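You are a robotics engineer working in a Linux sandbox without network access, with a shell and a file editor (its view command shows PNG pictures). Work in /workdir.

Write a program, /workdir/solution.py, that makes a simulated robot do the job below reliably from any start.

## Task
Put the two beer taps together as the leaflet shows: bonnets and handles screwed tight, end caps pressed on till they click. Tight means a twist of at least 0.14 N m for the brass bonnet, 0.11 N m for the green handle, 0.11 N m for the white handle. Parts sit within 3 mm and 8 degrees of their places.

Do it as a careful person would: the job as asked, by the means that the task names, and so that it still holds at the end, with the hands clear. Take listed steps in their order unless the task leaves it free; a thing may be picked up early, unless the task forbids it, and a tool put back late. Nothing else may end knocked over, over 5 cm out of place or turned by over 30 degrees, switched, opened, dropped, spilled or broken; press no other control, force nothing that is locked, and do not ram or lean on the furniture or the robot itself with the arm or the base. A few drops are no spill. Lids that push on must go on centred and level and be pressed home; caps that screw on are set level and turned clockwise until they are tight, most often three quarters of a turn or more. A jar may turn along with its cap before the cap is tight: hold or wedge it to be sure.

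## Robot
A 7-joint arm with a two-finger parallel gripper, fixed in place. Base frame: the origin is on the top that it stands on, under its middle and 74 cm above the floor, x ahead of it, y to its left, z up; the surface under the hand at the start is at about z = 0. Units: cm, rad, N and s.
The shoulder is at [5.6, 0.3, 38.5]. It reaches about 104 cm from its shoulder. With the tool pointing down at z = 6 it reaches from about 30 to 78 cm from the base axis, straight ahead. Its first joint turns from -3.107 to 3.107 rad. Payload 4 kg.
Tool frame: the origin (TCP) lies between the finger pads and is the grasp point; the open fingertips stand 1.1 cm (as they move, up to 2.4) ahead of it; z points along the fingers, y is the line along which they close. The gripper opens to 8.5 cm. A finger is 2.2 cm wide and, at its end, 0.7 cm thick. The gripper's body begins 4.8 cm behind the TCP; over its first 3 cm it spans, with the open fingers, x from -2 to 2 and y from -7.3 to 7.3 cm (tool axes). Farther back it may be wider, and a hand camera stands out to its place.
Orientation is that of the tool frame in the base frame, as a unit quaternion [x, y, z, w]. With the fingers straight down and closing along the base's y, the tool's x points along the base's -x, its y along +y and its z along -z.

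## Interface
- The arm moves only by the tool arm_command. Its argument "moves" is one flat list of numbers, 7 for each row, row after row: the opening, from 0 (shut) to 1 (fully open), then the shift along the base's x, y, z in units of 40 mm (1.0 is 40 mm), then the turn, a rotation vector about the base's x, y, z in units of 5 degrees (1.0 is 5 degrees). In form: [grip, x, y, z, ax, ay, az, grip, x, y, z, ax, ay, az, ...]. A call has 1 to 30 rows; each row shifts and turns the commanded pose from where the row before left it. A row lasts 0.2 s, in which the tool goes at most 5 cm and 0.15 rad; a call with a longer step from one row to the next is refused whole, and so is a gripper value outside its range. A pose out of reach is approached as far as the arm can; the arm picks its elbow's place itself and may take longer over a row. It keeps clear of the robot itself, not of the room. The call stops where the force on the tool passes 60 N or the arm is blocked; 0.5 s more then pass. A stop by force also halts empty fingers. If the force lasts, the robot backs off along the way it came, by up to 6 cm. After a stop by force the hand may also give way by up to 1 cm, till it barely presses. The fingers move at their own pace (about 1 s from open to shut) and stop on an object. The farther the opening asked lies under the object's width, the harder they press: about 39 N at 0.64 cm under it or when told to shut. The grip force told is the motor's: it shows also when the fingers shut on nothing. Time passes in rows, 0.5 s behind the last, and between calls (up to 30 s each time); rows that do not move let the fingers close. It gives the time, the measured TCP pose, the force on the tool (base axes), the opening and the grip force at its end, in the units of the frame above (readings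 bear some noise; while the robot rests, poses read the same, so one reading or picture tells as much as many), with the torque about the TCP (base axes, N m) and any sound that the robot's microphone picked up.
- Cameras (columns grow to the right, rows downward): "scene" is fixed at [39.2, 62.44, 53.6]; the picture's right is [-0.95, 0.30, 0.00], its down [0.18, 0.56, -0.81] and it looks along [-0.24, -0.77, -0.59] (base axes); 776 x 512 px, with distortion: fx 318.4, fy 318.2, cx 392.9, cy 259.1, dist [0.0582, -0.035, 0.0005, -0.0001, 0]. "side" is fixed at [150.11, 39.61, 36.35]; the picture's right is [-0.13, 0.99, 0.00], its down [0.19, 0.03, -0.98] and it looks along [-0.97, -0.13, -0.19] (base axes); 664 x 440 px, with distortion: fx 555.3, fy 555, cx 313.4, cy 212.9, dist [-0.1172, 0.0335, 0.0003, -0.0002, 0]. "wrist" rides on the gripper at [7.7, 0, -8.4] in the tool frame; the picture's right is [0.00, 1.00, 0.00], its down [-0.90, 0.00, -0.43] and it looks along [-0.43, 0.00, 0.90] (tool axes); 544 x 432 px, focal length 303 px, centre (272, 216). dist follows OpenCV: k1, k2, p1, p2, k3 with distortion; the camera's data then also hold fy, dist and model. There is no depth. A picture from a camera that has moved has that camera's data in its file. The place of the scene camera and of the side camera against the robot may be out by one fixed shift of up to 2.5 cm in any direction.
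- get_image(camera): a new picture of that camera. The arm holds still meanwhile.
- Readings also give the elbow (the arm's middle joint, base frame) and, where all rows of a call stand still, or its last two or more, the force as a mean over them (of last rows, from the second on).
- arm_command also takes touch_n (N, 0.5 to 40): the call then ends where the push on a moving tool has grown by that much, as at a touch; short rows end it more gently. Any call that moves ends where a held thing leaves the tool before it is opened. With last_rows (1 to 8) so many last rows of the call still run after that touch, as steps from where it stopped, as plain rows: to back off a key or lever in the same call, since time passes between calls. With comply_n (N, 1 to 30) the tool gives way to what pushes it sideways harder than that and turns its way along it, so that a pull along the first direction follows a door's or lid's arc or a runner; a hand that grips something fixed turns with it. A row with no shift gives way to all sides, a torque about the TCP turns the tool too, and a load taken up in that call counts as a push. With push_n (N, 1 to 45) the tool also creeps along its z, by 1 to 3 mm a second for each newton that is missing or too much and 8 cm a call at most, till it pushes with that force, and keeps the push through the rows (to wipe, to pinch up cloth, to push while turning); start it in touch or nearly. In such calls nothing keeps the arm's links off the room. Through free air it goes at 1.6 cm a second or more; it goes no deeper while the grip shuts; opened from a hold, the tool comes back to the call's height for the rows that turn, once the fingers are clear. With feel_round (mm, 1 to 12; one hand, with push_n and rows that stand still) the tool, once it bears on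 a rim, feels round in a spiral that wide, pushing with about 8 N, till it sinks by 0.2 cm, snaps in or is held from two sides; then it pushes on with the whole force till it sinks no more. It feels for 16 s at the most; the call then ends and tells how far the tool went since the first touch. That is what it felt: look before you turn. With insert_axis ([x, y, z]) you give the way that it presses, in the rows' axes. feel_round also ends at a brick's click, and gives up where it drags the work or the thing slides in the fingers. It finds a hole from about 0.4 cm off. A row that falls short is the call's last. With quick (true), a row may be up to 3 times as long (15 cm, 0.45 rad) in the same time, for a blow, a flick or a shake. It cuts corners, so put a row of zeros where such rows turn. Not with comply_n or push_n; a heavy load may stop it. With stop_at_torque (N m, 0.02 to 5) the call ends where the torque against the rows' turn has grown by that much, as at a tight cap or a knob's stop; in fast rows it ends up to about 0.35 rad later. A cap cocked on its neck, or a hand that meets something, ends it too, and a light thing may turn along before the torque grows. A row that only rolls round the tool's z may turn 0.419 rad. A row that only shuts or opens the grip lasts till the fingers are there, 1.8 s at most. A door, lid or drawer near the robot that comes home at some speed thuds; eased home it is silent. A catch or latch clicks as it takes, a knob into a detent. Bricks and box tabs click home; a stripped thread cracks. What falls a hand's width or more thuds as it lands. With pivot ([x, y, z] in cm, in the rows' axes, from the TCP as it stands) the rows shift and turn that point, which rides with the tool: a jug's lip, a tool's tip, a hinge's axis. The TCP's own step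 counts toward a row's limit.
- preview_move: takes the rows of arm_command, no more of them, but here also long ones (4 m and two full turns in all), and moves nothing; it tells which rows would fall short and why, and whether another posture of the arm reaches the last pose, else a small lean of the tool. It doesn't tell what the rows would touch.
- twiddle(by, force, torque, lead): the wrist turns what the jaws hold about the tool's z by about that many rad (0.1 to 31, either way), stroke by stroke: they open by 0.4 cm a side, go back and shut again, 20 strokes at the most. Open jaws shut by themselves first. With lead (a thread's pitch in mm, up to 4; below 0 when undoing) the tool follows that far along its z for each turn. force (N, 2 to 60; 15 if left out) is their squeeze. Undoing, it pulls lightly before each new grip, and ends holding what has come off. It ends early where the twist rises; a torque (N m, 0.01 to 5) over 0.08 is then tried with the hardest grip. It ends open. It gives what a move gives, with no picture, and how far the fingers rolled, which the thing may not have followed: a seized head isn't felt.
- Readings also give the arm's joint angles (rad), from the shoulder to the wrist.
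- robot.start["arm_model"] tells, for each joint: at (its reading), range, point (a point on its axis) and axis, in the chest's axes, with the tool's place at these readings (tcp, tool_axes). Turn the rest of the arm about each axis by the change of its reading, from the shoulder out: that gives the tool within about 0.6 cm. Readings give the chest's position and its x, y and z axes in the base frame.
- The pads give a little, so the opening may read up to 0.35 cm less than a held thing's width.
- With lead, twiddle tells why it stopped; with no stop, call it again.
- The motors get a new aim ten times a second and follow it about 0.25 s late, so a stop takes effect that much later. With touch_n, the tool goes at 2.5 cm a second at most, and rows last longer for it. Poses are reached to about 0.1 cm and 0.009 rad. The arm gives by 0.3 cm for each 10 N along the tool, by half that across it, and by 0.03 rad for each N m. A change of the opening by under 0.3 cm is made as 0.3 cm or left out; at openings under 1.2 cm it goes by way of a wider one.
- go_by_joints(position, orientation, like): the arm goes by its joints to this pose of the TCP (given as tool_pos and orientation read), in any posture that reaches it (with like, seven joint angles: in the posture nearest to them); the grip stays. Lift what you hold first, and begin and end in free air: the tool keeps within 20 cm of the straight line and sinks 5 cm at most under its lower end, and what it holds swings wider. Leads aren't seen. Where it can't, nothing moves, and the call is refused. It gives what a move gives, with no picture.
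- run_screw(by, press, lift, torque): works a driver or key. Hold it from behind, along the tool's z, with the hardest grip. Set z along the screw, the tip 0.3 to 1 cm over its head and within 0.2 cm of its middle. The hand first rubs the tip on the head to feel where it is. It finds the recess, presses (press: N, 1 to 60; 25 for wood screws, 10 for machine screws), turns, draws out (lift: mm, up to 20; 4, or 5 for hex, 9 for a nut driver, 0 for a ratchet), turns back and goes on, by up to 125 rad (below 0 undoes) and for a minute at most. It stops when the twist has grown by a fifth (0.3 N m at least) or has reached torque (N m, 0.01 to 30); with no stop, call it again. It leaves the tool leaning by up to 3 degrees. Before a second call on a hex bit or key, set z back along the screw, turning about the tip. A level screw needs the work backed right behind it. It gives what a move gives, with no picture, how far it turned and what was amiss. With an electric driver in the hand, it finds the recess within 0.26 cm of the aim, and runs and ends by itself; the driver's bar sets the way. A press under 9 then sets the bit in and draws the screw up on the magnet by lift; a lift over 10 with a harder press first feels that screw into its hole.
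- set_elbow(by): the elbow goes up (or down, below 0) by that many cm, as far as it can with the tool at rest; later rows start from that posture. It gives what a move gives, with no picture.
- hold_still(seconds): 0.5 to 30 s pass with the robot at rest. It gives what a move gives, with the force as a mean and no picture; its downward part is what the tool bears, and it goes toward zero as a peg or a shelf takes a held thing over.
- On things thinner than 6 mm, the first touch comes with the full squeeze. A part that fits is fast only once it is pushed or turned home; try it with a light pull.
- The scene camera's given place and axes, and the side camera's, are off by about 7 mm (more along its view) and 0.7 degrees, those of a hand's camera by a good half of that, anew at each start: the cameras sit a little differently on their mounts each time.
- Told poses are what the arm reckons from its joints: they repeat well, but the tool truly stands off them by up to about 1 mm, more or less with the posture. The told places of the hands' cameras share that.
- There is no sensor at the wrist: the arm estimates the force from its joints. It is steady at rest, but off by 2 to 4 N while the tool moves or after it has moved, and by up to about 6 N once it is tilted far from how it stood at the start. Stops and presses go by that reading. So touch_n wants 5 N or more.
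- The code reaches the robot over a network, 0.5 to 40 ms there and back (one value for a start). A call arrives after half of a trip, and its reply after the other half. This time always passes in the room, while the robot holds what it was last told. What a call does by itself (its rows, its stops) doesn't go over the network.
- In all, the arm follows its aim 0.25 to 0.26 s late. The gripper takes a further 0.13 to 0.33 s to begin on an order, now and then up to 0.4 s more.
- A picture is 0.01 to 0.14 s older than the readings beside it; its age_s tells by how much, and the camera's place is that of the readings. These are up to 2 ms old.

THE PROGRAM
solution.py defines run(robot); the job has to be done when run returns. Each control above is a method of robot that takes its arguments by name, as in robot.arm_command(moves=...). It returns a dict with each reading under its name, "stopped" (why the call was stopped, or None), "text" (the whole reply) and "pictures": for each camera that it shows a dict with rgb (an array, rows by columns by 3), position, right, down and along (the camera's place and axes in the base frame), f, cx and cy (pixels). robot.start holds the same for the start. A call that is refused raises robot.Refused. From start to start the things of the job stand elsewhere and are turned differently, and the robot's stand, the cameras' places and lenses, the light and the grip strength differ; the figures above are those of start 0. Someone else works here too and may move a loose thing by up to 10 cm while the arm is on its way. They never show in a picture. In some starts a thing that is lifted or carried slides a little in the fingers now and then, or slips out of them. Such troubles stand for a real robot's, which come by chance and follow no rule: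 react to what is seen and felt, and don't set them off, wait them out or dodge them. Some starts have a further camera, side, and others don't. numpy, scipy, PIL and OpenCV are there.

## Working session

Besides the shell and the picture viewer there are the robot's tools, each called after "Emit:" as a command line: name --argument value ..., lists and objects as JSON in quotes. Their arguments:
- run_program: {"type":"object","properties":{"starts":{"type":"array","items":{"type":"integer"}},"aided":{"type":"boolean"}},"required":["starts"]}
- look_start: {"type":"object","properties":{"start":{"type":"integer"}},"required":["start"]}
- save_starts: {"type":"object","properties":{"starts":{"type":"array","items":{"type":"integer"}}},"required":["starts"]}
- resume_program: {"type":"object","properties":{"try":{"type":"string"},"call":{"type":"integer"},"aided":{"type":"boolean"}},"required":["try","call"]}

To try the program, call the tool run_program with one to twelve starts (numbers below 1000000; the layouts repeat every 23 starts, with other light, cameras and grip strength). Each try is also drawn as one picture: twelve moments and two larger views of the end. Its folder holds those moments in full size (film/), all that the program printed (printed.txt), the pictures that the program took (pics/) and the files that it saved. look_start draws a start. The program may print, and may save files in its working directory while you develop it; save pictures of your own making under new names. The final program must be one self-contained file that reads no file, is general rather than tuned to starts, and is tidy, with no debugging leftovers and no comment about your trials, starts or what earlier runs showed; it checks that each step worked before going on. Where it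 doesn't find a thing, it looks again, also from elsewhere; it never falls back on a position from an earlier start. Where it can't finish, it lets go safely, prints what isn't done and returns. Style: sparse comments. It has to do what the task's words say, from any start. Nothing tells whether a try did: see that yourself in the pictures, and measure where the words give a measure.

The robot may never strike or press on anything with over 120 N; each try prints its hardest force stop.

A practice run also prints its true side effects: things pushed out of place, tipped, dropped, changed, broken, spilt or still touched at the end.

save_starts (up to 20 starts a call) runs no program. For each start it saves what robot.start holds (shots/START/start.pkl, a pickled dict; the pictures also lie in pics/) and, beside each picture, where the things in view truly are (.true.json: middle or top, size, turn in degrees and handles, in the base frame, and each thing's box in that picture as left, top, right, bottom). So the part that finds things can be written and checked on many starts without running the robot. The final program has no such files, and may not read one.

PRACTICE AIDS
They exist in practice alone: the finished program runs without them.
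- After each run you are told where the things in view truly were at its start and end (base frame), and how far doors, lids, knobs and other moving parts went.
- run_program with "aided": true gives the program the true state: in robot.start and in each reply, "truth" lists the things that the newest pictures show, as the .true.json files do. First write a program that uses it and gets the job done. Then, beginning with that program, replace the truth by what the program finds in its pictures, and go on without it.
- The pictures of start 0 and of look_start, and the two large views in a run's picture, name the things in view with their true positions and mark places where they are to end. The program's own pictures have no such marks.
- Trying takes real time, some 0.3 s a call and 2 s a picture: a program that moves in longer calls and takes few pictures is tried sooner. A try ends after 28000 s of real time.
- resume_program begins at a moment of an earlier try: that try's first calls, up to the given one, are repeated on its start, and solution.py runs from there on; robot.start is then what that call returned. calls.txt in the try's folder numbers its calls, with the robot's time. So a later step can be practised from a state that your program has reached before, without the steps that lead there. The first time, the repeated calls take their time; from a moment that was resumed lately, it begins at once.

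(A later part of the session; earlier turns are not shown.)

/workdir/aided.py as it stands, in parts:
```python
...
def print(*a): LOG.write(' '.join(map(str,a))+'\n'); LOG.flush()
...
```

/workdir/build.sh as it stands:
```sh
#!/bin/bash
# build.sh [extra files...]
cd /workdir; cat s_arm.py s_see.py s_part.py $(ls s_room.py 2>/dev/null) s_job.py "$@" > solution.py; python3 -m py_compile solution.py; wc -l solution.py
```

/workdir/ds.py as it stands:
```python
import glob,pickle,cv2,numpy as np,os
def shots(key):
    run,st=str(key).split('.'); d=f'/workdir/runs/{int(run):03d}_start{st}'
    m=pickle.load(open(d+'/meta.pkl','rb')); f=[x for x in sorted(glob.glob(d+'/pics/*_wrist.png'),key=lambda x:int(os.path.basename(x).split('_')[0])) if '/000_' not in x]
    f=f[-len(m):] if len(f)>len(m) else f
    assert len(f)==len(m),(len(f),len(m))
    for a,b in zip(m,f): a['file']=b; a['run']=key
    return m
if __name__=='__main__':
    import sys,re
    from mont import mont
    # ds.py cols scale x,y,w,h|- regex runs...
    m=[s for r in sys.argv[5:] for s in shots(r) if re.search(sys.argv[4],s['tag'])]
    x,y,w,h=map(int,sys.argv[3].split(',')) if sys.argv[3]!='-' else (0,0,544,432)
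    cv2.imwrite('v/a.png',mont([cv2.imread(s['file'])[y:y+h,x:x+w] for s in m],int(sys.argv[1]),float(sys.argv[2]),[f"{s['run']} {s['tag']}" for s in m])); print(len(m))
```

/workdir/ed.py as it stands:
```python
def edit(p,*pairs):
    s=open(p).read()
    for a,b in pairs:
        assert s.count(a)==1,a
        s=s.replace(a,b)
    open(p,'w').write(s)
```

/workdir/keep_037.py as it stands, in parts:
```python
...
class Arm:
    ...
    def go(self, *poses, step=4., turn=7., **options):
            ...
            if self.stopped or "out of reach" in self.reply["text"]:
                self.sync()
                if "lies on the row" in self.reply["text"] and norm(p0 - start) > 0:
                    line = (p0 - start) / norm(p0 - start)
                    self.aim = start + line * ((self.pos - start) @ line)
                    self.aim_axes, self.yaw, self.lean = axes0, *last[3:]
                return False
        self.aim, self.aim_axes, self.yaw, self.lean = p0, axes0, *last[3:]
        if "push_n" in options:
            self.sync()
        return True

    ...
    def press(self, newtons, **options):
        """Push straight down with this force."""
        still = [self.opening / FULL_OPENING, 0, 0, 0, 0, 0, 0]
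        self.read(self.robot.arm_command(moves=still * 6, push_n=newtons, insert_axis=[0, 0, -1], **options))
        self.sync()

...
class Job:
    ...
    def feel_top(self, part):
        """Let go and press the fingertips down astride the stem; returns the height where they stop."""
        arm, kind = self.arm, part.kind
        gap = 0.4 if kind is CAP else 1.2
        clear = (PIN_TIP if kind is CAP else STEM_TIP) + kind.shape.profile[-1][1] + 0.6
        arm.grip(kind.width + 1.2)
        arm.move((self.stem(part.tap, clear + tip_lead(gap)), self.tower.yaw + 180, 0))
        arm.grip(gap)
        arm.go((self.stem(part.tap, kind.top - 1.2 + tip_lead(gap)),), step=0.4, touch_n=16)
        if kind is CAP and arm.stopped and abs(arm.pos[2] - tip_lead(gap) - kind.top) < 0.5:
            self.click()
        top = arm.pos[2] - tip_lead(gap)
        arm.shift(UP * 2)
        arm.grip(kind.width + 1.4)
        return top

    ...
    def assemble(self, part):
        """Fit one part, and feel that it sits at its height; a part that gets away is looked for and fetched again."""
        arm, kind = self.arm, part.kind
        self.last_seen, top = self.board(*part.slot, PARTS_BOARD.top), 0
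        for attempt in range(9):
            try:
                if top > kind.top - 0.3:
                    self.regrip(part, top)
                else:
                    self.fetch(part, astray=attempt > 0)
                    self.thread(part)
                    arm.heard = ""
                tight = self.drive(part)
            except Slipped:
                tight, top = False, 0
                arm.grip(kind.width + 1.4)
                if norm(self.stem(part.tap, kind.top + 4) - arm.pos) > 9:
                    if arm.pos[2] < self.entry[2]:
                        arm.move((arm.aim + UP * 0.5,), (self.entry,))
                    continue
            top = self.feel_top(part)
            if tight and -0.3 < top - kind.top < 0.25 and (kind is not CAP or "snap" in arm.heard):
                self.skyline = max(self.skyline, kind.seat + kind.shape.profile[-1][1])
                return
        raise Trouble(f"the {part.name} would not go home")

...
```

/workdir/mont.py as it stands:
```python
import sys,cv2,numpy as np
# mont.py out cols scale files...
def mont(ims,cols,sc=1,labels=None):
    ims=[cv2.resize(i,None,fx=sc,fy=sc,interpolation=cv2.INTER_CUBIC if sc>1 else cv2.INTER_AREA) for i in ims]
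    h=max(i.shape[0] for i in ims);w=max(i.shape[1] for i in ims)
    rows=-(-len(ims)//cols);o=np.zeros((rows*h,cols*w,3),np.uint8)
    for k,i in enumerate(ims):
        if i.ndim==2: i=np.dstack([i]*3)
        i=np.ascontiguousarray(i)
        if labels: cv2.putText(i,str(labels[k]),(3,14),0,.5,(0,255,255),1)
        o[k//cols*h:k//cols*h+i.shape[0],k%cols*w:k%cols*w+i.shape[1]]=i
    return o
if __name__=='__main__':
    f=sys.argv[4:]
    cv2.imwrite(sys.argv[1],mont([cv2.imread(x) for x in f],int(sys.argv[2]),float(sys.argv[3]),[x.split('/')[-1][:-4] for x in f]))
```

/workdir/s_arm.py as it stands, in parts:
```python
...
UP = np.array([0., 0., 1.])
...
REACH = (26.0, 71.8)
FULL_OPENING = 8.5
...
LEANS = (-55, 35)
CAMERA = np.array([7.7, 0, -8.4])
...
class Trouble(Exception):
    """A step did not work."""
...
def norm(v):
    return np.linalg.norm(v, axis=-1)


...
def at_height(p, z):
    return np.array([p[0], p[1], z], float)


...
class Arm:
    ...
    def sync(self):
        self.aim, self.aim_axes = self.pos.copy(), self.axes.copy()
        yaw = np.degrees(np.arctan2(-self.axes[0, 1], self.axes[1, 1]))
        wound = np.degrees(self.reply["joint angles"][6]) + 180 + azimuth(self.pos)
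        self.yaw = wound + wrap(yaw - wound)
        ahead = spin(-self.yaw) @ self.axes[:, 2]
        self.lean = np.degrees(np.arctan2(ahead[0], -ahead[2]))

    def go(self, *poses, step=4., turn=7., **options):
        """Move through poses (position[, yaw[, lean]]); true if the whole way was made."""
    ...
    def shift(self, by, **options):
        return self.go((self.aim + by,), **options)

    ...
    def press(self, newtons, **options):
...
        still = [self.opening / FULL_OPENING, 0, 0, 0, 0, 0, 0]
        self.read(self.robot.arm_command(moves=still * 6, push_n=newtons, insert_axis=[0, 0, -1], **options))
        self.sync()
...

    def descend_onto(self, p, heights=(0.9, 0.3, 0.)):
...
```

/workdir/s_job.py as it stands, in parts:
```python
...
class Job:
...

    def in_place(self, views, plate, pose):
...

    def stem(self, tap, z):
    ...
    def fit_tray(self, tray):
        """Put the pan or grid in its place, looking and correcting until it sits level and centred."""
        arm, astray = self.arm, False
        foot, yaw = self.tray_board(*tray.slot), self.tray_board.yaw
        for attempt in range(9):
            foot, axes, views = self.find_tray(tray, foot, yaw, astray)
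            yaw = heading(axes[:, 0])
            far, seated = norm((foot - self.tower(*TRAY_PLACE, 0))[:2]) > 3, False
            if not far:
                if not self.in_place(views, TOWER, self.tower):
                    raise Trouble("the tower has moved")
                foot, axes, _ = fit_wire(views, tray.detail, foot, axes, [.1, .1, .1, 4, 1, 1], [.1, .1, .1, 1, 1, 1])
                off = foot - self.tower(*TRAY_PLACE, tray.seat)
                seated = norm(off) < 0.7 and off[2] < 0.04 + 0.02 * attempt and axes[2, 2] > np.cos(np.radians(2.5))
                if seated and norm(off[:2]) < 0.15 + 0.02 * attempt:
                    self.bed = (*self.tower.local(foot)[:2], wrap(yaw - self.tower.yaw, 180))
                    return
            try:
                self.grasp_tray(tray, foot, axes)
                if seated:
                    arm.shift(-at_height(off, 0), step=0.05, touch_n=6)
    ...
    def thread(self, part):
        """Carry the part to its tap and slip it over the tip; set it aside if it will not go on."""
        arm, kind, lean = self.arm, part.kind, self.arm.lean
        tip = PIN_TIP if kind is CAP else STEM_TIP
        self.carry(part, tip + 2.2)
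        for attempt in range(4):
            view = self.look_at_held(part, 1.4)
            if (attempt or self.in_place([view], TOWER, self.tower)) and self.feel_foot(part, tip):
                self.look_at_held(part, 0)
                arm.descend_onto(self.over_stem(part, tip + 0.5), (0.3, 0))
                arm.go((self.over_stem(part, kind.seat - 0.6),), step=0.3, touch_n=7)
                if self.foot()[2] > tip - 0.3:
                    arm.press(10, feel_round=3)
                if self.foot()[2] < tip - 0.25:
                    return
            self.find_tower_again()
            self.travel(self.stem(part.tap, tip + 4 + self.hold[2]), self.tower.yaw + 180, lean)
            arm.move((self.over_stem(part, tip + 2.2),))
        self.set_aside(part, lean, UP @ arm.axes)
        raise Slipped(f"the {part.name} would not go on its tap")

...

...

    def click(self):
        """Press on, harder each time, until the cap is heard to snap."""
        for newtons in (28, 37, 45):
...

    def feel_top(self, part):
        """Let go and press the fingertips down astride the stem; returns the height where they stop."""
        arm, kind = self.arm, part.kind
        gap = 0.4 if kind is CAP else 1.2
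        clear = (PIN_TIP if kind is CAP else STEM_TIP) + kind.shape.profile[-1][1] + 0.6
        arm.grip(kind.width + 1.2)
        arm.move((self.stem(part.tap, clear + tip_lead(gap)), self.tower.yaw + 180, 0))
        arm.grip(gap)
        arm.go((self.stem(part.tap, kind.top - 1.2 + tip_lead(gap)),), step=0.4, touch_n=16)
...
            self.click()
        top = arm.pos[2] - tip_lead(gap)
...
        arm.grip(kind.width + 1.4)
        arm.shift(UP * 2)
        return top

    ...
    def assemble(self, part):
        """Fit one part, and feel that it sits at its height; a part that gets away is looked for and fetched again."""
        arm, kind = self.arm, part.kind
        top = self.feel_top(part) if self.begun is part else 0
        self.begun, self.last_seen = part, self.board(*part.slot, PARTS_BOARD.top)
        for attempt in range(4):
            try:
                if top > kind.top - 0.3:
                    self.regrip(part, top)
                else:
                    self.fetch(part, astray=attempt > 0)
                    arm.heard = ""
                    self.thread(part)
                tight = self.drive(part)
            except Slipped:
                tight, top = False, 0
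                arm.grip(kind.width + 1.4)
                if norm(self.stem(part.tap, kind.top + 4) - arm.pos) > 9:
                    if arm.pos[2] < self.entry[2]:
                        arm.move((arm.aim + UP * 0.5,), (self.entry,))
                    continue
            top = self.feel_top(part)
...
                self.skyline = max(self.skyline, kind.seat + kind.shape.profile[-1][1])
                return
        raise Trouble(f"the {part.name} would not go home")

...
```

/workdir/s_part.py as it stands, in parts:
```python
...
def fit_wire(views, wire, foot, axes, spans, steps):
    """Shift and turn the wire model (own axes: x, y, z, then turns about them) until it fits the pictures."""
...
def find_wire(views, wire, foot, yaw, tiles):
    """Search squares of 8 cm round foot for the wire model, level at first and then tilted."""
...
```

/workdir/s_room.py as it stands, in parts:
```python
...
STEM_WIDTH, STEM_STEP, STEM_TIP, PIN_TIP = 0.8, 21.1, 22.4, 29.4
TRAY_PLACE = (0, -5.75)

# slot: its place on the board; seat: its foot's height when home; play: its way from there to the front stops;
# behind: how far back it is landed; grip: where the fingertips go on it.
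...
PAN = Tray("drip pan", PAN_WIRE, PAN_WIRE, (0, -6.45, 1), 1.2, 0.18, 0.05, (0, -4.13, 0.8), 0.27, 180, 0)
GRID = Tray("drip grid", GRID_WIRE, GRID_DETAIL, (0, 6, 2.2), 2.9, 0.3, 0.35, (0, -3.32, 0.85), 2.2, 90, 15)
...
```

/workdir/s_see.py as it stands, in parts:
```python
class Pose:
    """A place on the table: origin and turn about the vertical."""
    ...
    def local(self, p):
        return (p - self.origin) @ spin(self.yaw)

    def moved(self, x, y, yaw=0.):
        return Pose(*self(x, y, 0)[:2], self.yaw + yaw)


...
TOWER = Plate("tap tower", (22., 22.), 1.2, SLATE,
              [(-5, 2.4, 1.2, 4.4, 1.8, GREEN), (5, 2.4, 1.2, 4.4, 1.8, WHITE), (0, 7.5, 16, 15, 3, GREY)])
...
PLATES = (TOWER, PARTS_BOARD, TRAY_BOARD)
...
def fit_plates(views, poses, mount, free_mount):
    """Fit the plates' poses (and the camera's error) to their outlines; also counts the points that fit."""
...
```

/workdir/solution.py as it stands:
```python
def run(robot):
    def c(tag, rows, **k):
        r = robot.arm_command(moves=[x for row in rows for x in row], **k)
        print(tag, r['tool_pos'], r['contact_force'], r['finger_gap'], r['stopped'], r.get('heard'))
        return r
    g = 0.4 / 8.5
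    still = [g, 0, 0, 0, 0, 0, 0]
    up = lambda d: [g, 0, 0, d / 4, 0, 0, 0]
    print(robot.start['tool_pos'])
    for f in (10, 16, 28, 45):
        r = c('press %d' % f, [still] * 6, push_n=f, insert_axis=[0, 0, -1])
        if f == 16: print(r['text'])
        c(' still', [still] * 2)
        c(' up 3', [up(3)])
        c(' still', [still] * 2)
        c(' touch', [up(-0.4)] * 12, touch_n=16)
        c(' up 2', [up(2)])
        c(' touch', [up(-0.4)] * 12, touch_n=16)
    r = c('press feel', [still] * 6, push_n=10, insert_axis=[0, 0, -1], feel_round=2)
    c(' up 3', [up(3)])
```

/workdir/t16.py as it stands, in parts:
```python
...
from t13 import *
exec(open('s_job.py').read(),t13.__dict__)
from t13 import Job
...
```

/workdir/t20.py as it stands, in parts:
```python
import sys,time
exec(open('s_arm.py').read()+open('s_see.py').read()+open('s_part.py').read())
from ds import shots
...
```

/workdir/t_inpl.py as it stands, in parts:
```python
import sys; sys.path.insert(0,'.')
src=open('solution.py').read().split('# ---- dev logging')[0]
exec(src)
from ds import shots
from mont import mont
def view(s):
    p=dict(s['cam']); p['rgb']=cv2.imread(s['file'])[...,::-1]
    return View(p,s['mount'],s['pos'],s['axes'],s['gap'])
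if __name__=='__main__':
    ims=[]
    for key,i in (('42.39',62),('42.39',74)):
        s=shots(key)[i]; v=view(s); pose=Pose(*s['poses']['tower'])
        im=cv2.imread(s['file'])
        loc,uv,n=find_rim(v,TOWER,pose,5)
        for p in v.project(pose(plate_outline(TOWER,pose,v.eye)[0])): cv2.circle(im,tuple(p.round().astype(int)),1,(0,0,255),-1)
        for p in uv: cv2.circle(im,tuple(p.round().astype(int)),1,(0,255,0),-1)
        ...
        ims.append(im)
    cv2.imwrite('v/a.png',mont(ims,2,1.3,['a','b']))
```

```bash
cd /workdir && grep -n "push_n" s_*.py; python3 - <<'E'
from ed import edit
edit('s_arm.py',
('FULL_OPENING = 8.5\n','FULL_OPENING = 8.5\nGIVE_PER_NEWTON = 0.048\n'),
('''        if "push_n" in options:
            self.sync()
''',''),
('''        """Push straight down with this force."""''','''        """Push straight down with this force; the aim then stays below the tool by what the arm gives."""'''),
('''insert_axis=[0, 0, -1], **options))
        self.sync()
''','''insert_axis=[0, 0, -1], **options))
        self.sync()
        if not self.stopped:
            self.aim -= UP * GIVE_PER_NEWTON * max(0, self.force[2])
'''))
edit('s_job.py',
('''    def click(self):
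        """Press on, harder each time, until the cap is heard to snap."""
        arm = self.arm
        for newtons in (28, 37, 45):
            if "snap" not in arm.heard:
                arm.press(newtons)
        if "snap" not in arm.heard:
            arm.shift(-0.35 * UP, step=0.1)
''','''    def clicked(self):
        return self.arm.heard.rfind("snap") > self.arm.heard.rfind("pop")

    def click(self):
        """Press on, harder each time, until the cap is heard to snap."""
        for newtons in (28, 37, 45):
            if not self.clicked():
                self.arm.press(newtons)
        if not self.clicked():
            self.arm.shift(-0.35 * UP, step=0.1)
'''),
('if kind is CAP and arm.stopped and abs(','if kind is CAP and abs('),
('''        arm.shift(UP * (2 if kind is CAP else 0.1))
''','''        arm.go((at_height(arm.aim, arm.pos[2] + (1.5 if arm.gap < 0.6 else 0.1)),))
'''),
('''                    self.thread(part)
                    arm.heard = ""
''','''                    arm.heard = ""
                    self.thread(part)
'''),
('(kind is not CAP or "snap" in arm.heard)','(kind is not CAP or self.clicked())'))
E
grep -h "HEARD" runs/03[4-9]*/log.txt runs/04[0-3]*/log.txt | sed 's/.*HEARD \([^ ]*\( [a-z]*\)\?\).*/\1/' | sort | uniq -c | sort -rn | head -20; sed -n '/def feel_top/,/def let_go/p' s_job.py
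```

```text
s_arm.py:138:        if "push_n" in options:
s_arm.py:165:        self.read(self.robot.arm_command(moves=still * 6, push_n=newtons, insert_axis=[0, 0, -1], **options))
     34 thud 
     27 snap 
     26 snap stopped
     12 thud, thud
      2 thud stopped
      1 pop 
    def feel_top(self, part):
        """Let go and press the fingertips down astride the stem; returns the height where they stop."""
        arm, kind = self.arm, part.kind
        gap = 0.4 if kind is CAP else 1.2
        clear = (PIN_TIP if kind is CAP else STEM_TIP) + kind.shape.profile[-1][1] + 0.6
        arm.grip(kind.width + 1.2)
        arm.move((self.stem(part.tap, clear + tip_lead(gap)), self.tower.yaw + 180, 0))
        arm.grip(gap)
        arm.go((self.stem(part.tap, kind.top - 1.2 + tip_lead(gap)),), step=0.4, touch_n=16)
        if kind is CAP and abs(arm.pos[2] - tip_lead(gap) - kind.top) < 0.5:
            self.click()
        top = arm.pos[2] - tip_lead(gap)
        arm.go((at_height(arm.aim, arm.pos[2] + (1.5 if arm.gap < 0.6 else 0.1)),))
        arm.grip(kind.width + 1.4)
        arm.shift(UP * 2)
        return top

    def regrip(self, part, top):
        arm, kind = self.arm, part.kind
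        self.hold = np.array([0, 0, tip_lead(kind.width) + max(0.08, kind.waist - 0.8)])
        arm.descend_onto(self.over_stem(part, top - kind.top + kind.seat), (0.5, 0))
        arm.clamp(kind.width)

    def assemble(self, part):
        """Fit one part, and feel that it sits at its height; a part that gets away is looked for and fetched again."""
        arm, kind = self.arm, part.kind
        top = self.feel_top(part) if self.begun is part else 0
        self.begun, self.last_seen = part, self.board(*part.slot, PARTS_BOARD.top)
        for attempt in range(4):
            try:
                if top > kind.top - 0.3:
                    self.regrip(part, top)
                else:
                    self.fetch(part, astray=attempt > 0)
                    arm.heard = ""
                    self.thread(part)
                tight = self.drive(part)
            except Slipped:
                tight, top = False, 0
                arm.grip(kind.width + 1.4)
                if norm(self.stem(part.tap, kind.top + 4) - arm.pos) > 9:
                    if arm.pos[2] < self.entry[2]:
                        arm.move((arm.aim + UP * 0.5,), (self.entry,))
                    continue
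            top = self.feel_top(part)
            if tight and -0.3 < top - kind.top < 0.25 and (kind is not CAP or self.clicked()):
                self.skyline = max(self.skyline, kind.seat + kind.shape.profile[-1][1])
                return
        raise Trouble(f"the {part.name} would not go home")

    def let_go(self):
```

```bash
cd /workdir && ./build.sh d_log.py && cat > t_rel.py <<'E'
import sys,re
from t_inpl import *
from multiprocessing import Pool
def one(key):
    out=[]
    m=shots(key); nx=m[7]; P=nx['poses']; mount=nx['mount']
    if len(mount)==7:
        V=[view({**m[i],'mount':mount}) for i in range(7)]
        _,mount,_=fit_plates(V,{p.name:Pose(*P[k]) for p,k in zip(PLATES,('tower','board','tray_board'))},np.append(mount,0),True)
    i=7
    while i<len(m)-1:
        s=m[i]
        if s['tag'].startswith('fit_tray/find_tray') and m[i+1]['tag']==s['tag']:
            tray=PAN if 'pan' in s['tag'] else GRID
            T={t['name']:t for x in m[i:i+2] for t in x['truth']}
            if tray.name in T and 'tap tower' in T:
                tt=Pose(*T['tap tower']['centre'][:2],T['tap tower']['yaw']); c=np.array(T[tray.name]['centre'])
                true=tt.local(c)[:2]-TRAY_PLACE
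                if norm(true)<1 and T[tray.name]['tilt']<1:
                    V=[view({**x,'mount':mount}) for x in m[i:i+2]]; t=Pose(*s['poses']['tower'])
                    foot,axes,_=find_wire(V,tray.wire,t(*TRAY_PLACE,tray.seat),t.yaw,(0,))
                    foot,axes,_=fit_wire(V,tray.detail,foot,axes,[.1,.1,.1,4,1,1],[.1,.1,.1,1,1,1])
                    q=fit_plates(V,{TOWER.name:t},mount,False)[0][TOWER.name]
                    out.append((key,tray is GRID,*true,*(t.local(foot)[:2]-TRAY_PLACE-true),*(q.local(foot)[:2]-TRAY_PLACE-true),norm(q.origin-t.origin)))
            i+=2
        else: i+=1
    return out
if __name__=='__main__':
    keys=[f'42.{s}' for s in range(35,46)]+[f'37.{s}' for s in range(23,35)]+['43.25','43.34','43.39','43.44']
    R=[r for o in Pool(4).map(one,keys) for r in o]
    for g in (0,1):
        A=np.array([r[2:] for r in R if r[1]==g]); print('grid' if g else 'pan',len(A),'mean',A.mean(0).round(2),'sd',A.std(0).round(2),'max',abs(A).max(0).round(2))
    for r in R:
        if max(np.hypot(*r[4:6]),np.hypot(*r[6:8]))>0.2: print(r[:2],np.round(r[2:],2))
E
timeout 560 python3 t_rel.py
```

```text
1368 solution.py
pan 32 mean [-0.04 -0.05  0.04 -0.01  0.04 -0.11  0.12] sd [0.08 0.07 0.07 0.08 0.06 0.05 0.05] max [0.21 0.19 0.19 0.2  0.15 0.22 0.27]
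grid 48 mean [ 0.01 -0.1   0.02 -0.    0.02 -0.1   0.11] sd [0.09 0.13 0.05 0.1  0.06 0.06 0.05] max [0.25 0.33 0.13 0.31 0.14 0.27 0.22]
('37.25', True) [-0.03  0.16  0.05 -0.24  0.09 -0.23  0.01]
('37.26', False) [-0.02 -0.06  0.12  0.2   0.02 -0.01  0.25]
('37.26', False) [-0.08 -0.14  0.1   0.19  0.06 -0.08  0.27]
('37.28', False) [ 0.01  0.05 -0.   -0.07 -0.01 -0.22  0.15]
('37.28', True) [ 0.09  0.11  0.01 -0.05 -0.01 -0.22  0.17]
('37.30', False) [-0.13  0.02  0.15 -0.09  0.15 -0.19  0.1 ]
('37.34', True) [ 0.24 -0.13  0.01 -0.15  0.02 -0.24  0.09]
('43.25', True) [-0.03 -0.26  0.03 -0.16  0.14 -0.14  0.08]
('43.25', True) [ 0.05  0.23 -0.06 -0.31 -0.08 -0.27  0.09]
('43.25', True) [ 0.04 -0.05  0.03 -0.17 -0.06 -0.2   0.12]
```

```bash
cd /workdir && python3 - <<'E'
from ed import edit
edit('s_room.py',
('TRAY_PLACE = (0, -5.75)\n','TRAY_PLACE = (0, -5.75)\nTRAY_PLACE_FROM_FRONT = (0, -5.85)  # as it shows against the plate\'s outline in low views\n'))
edit('s_job.py',
('''    def in_place(self, views, plate, pose):
        poses, _, support = fit_plates(views, {plate.name: pose}, self.mount, False)
        return support[plate.name] > 15 and norm(poses[plate.name].origin - pose.origin) < 0.35
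''','''    def in_place(self, views, plate, pose, within=0.4):
        """The plate's pose as these views show it; None if it has moved."""
        poses, _, support = fit_plates(views, {plate.name: pose}, self.mount, False)
        seen = poses[plate.name]
        return seen if support[plate.name] > 15 and norm(seen.origin - pose.origin) < within else None
'''),
('''                if not self.in_place(views, TOWER, self.tower):
                    raise Trouble("the tower has moved")
''','''                tower = self.in_place(views, TOWER, self.tower)
                if not tower:
                    raise Trouble("the tower has moved")
'''),
('off = foot - self.tower(*TRAY_PLACE, tray.seat)','off = foot - tower(*TRAY_PLACE_FROM_FRONT, tray.seat)'),
('self.in_place([view], TOWER, self.tower))','self.in_place([view], TOWER, self.tower, 0.25))'))
E
./build.sh d_log.py; awk 'length>120{print FILENAME":"FNR": "$0}' s_*.py
```

```text
1372 solution.py
```

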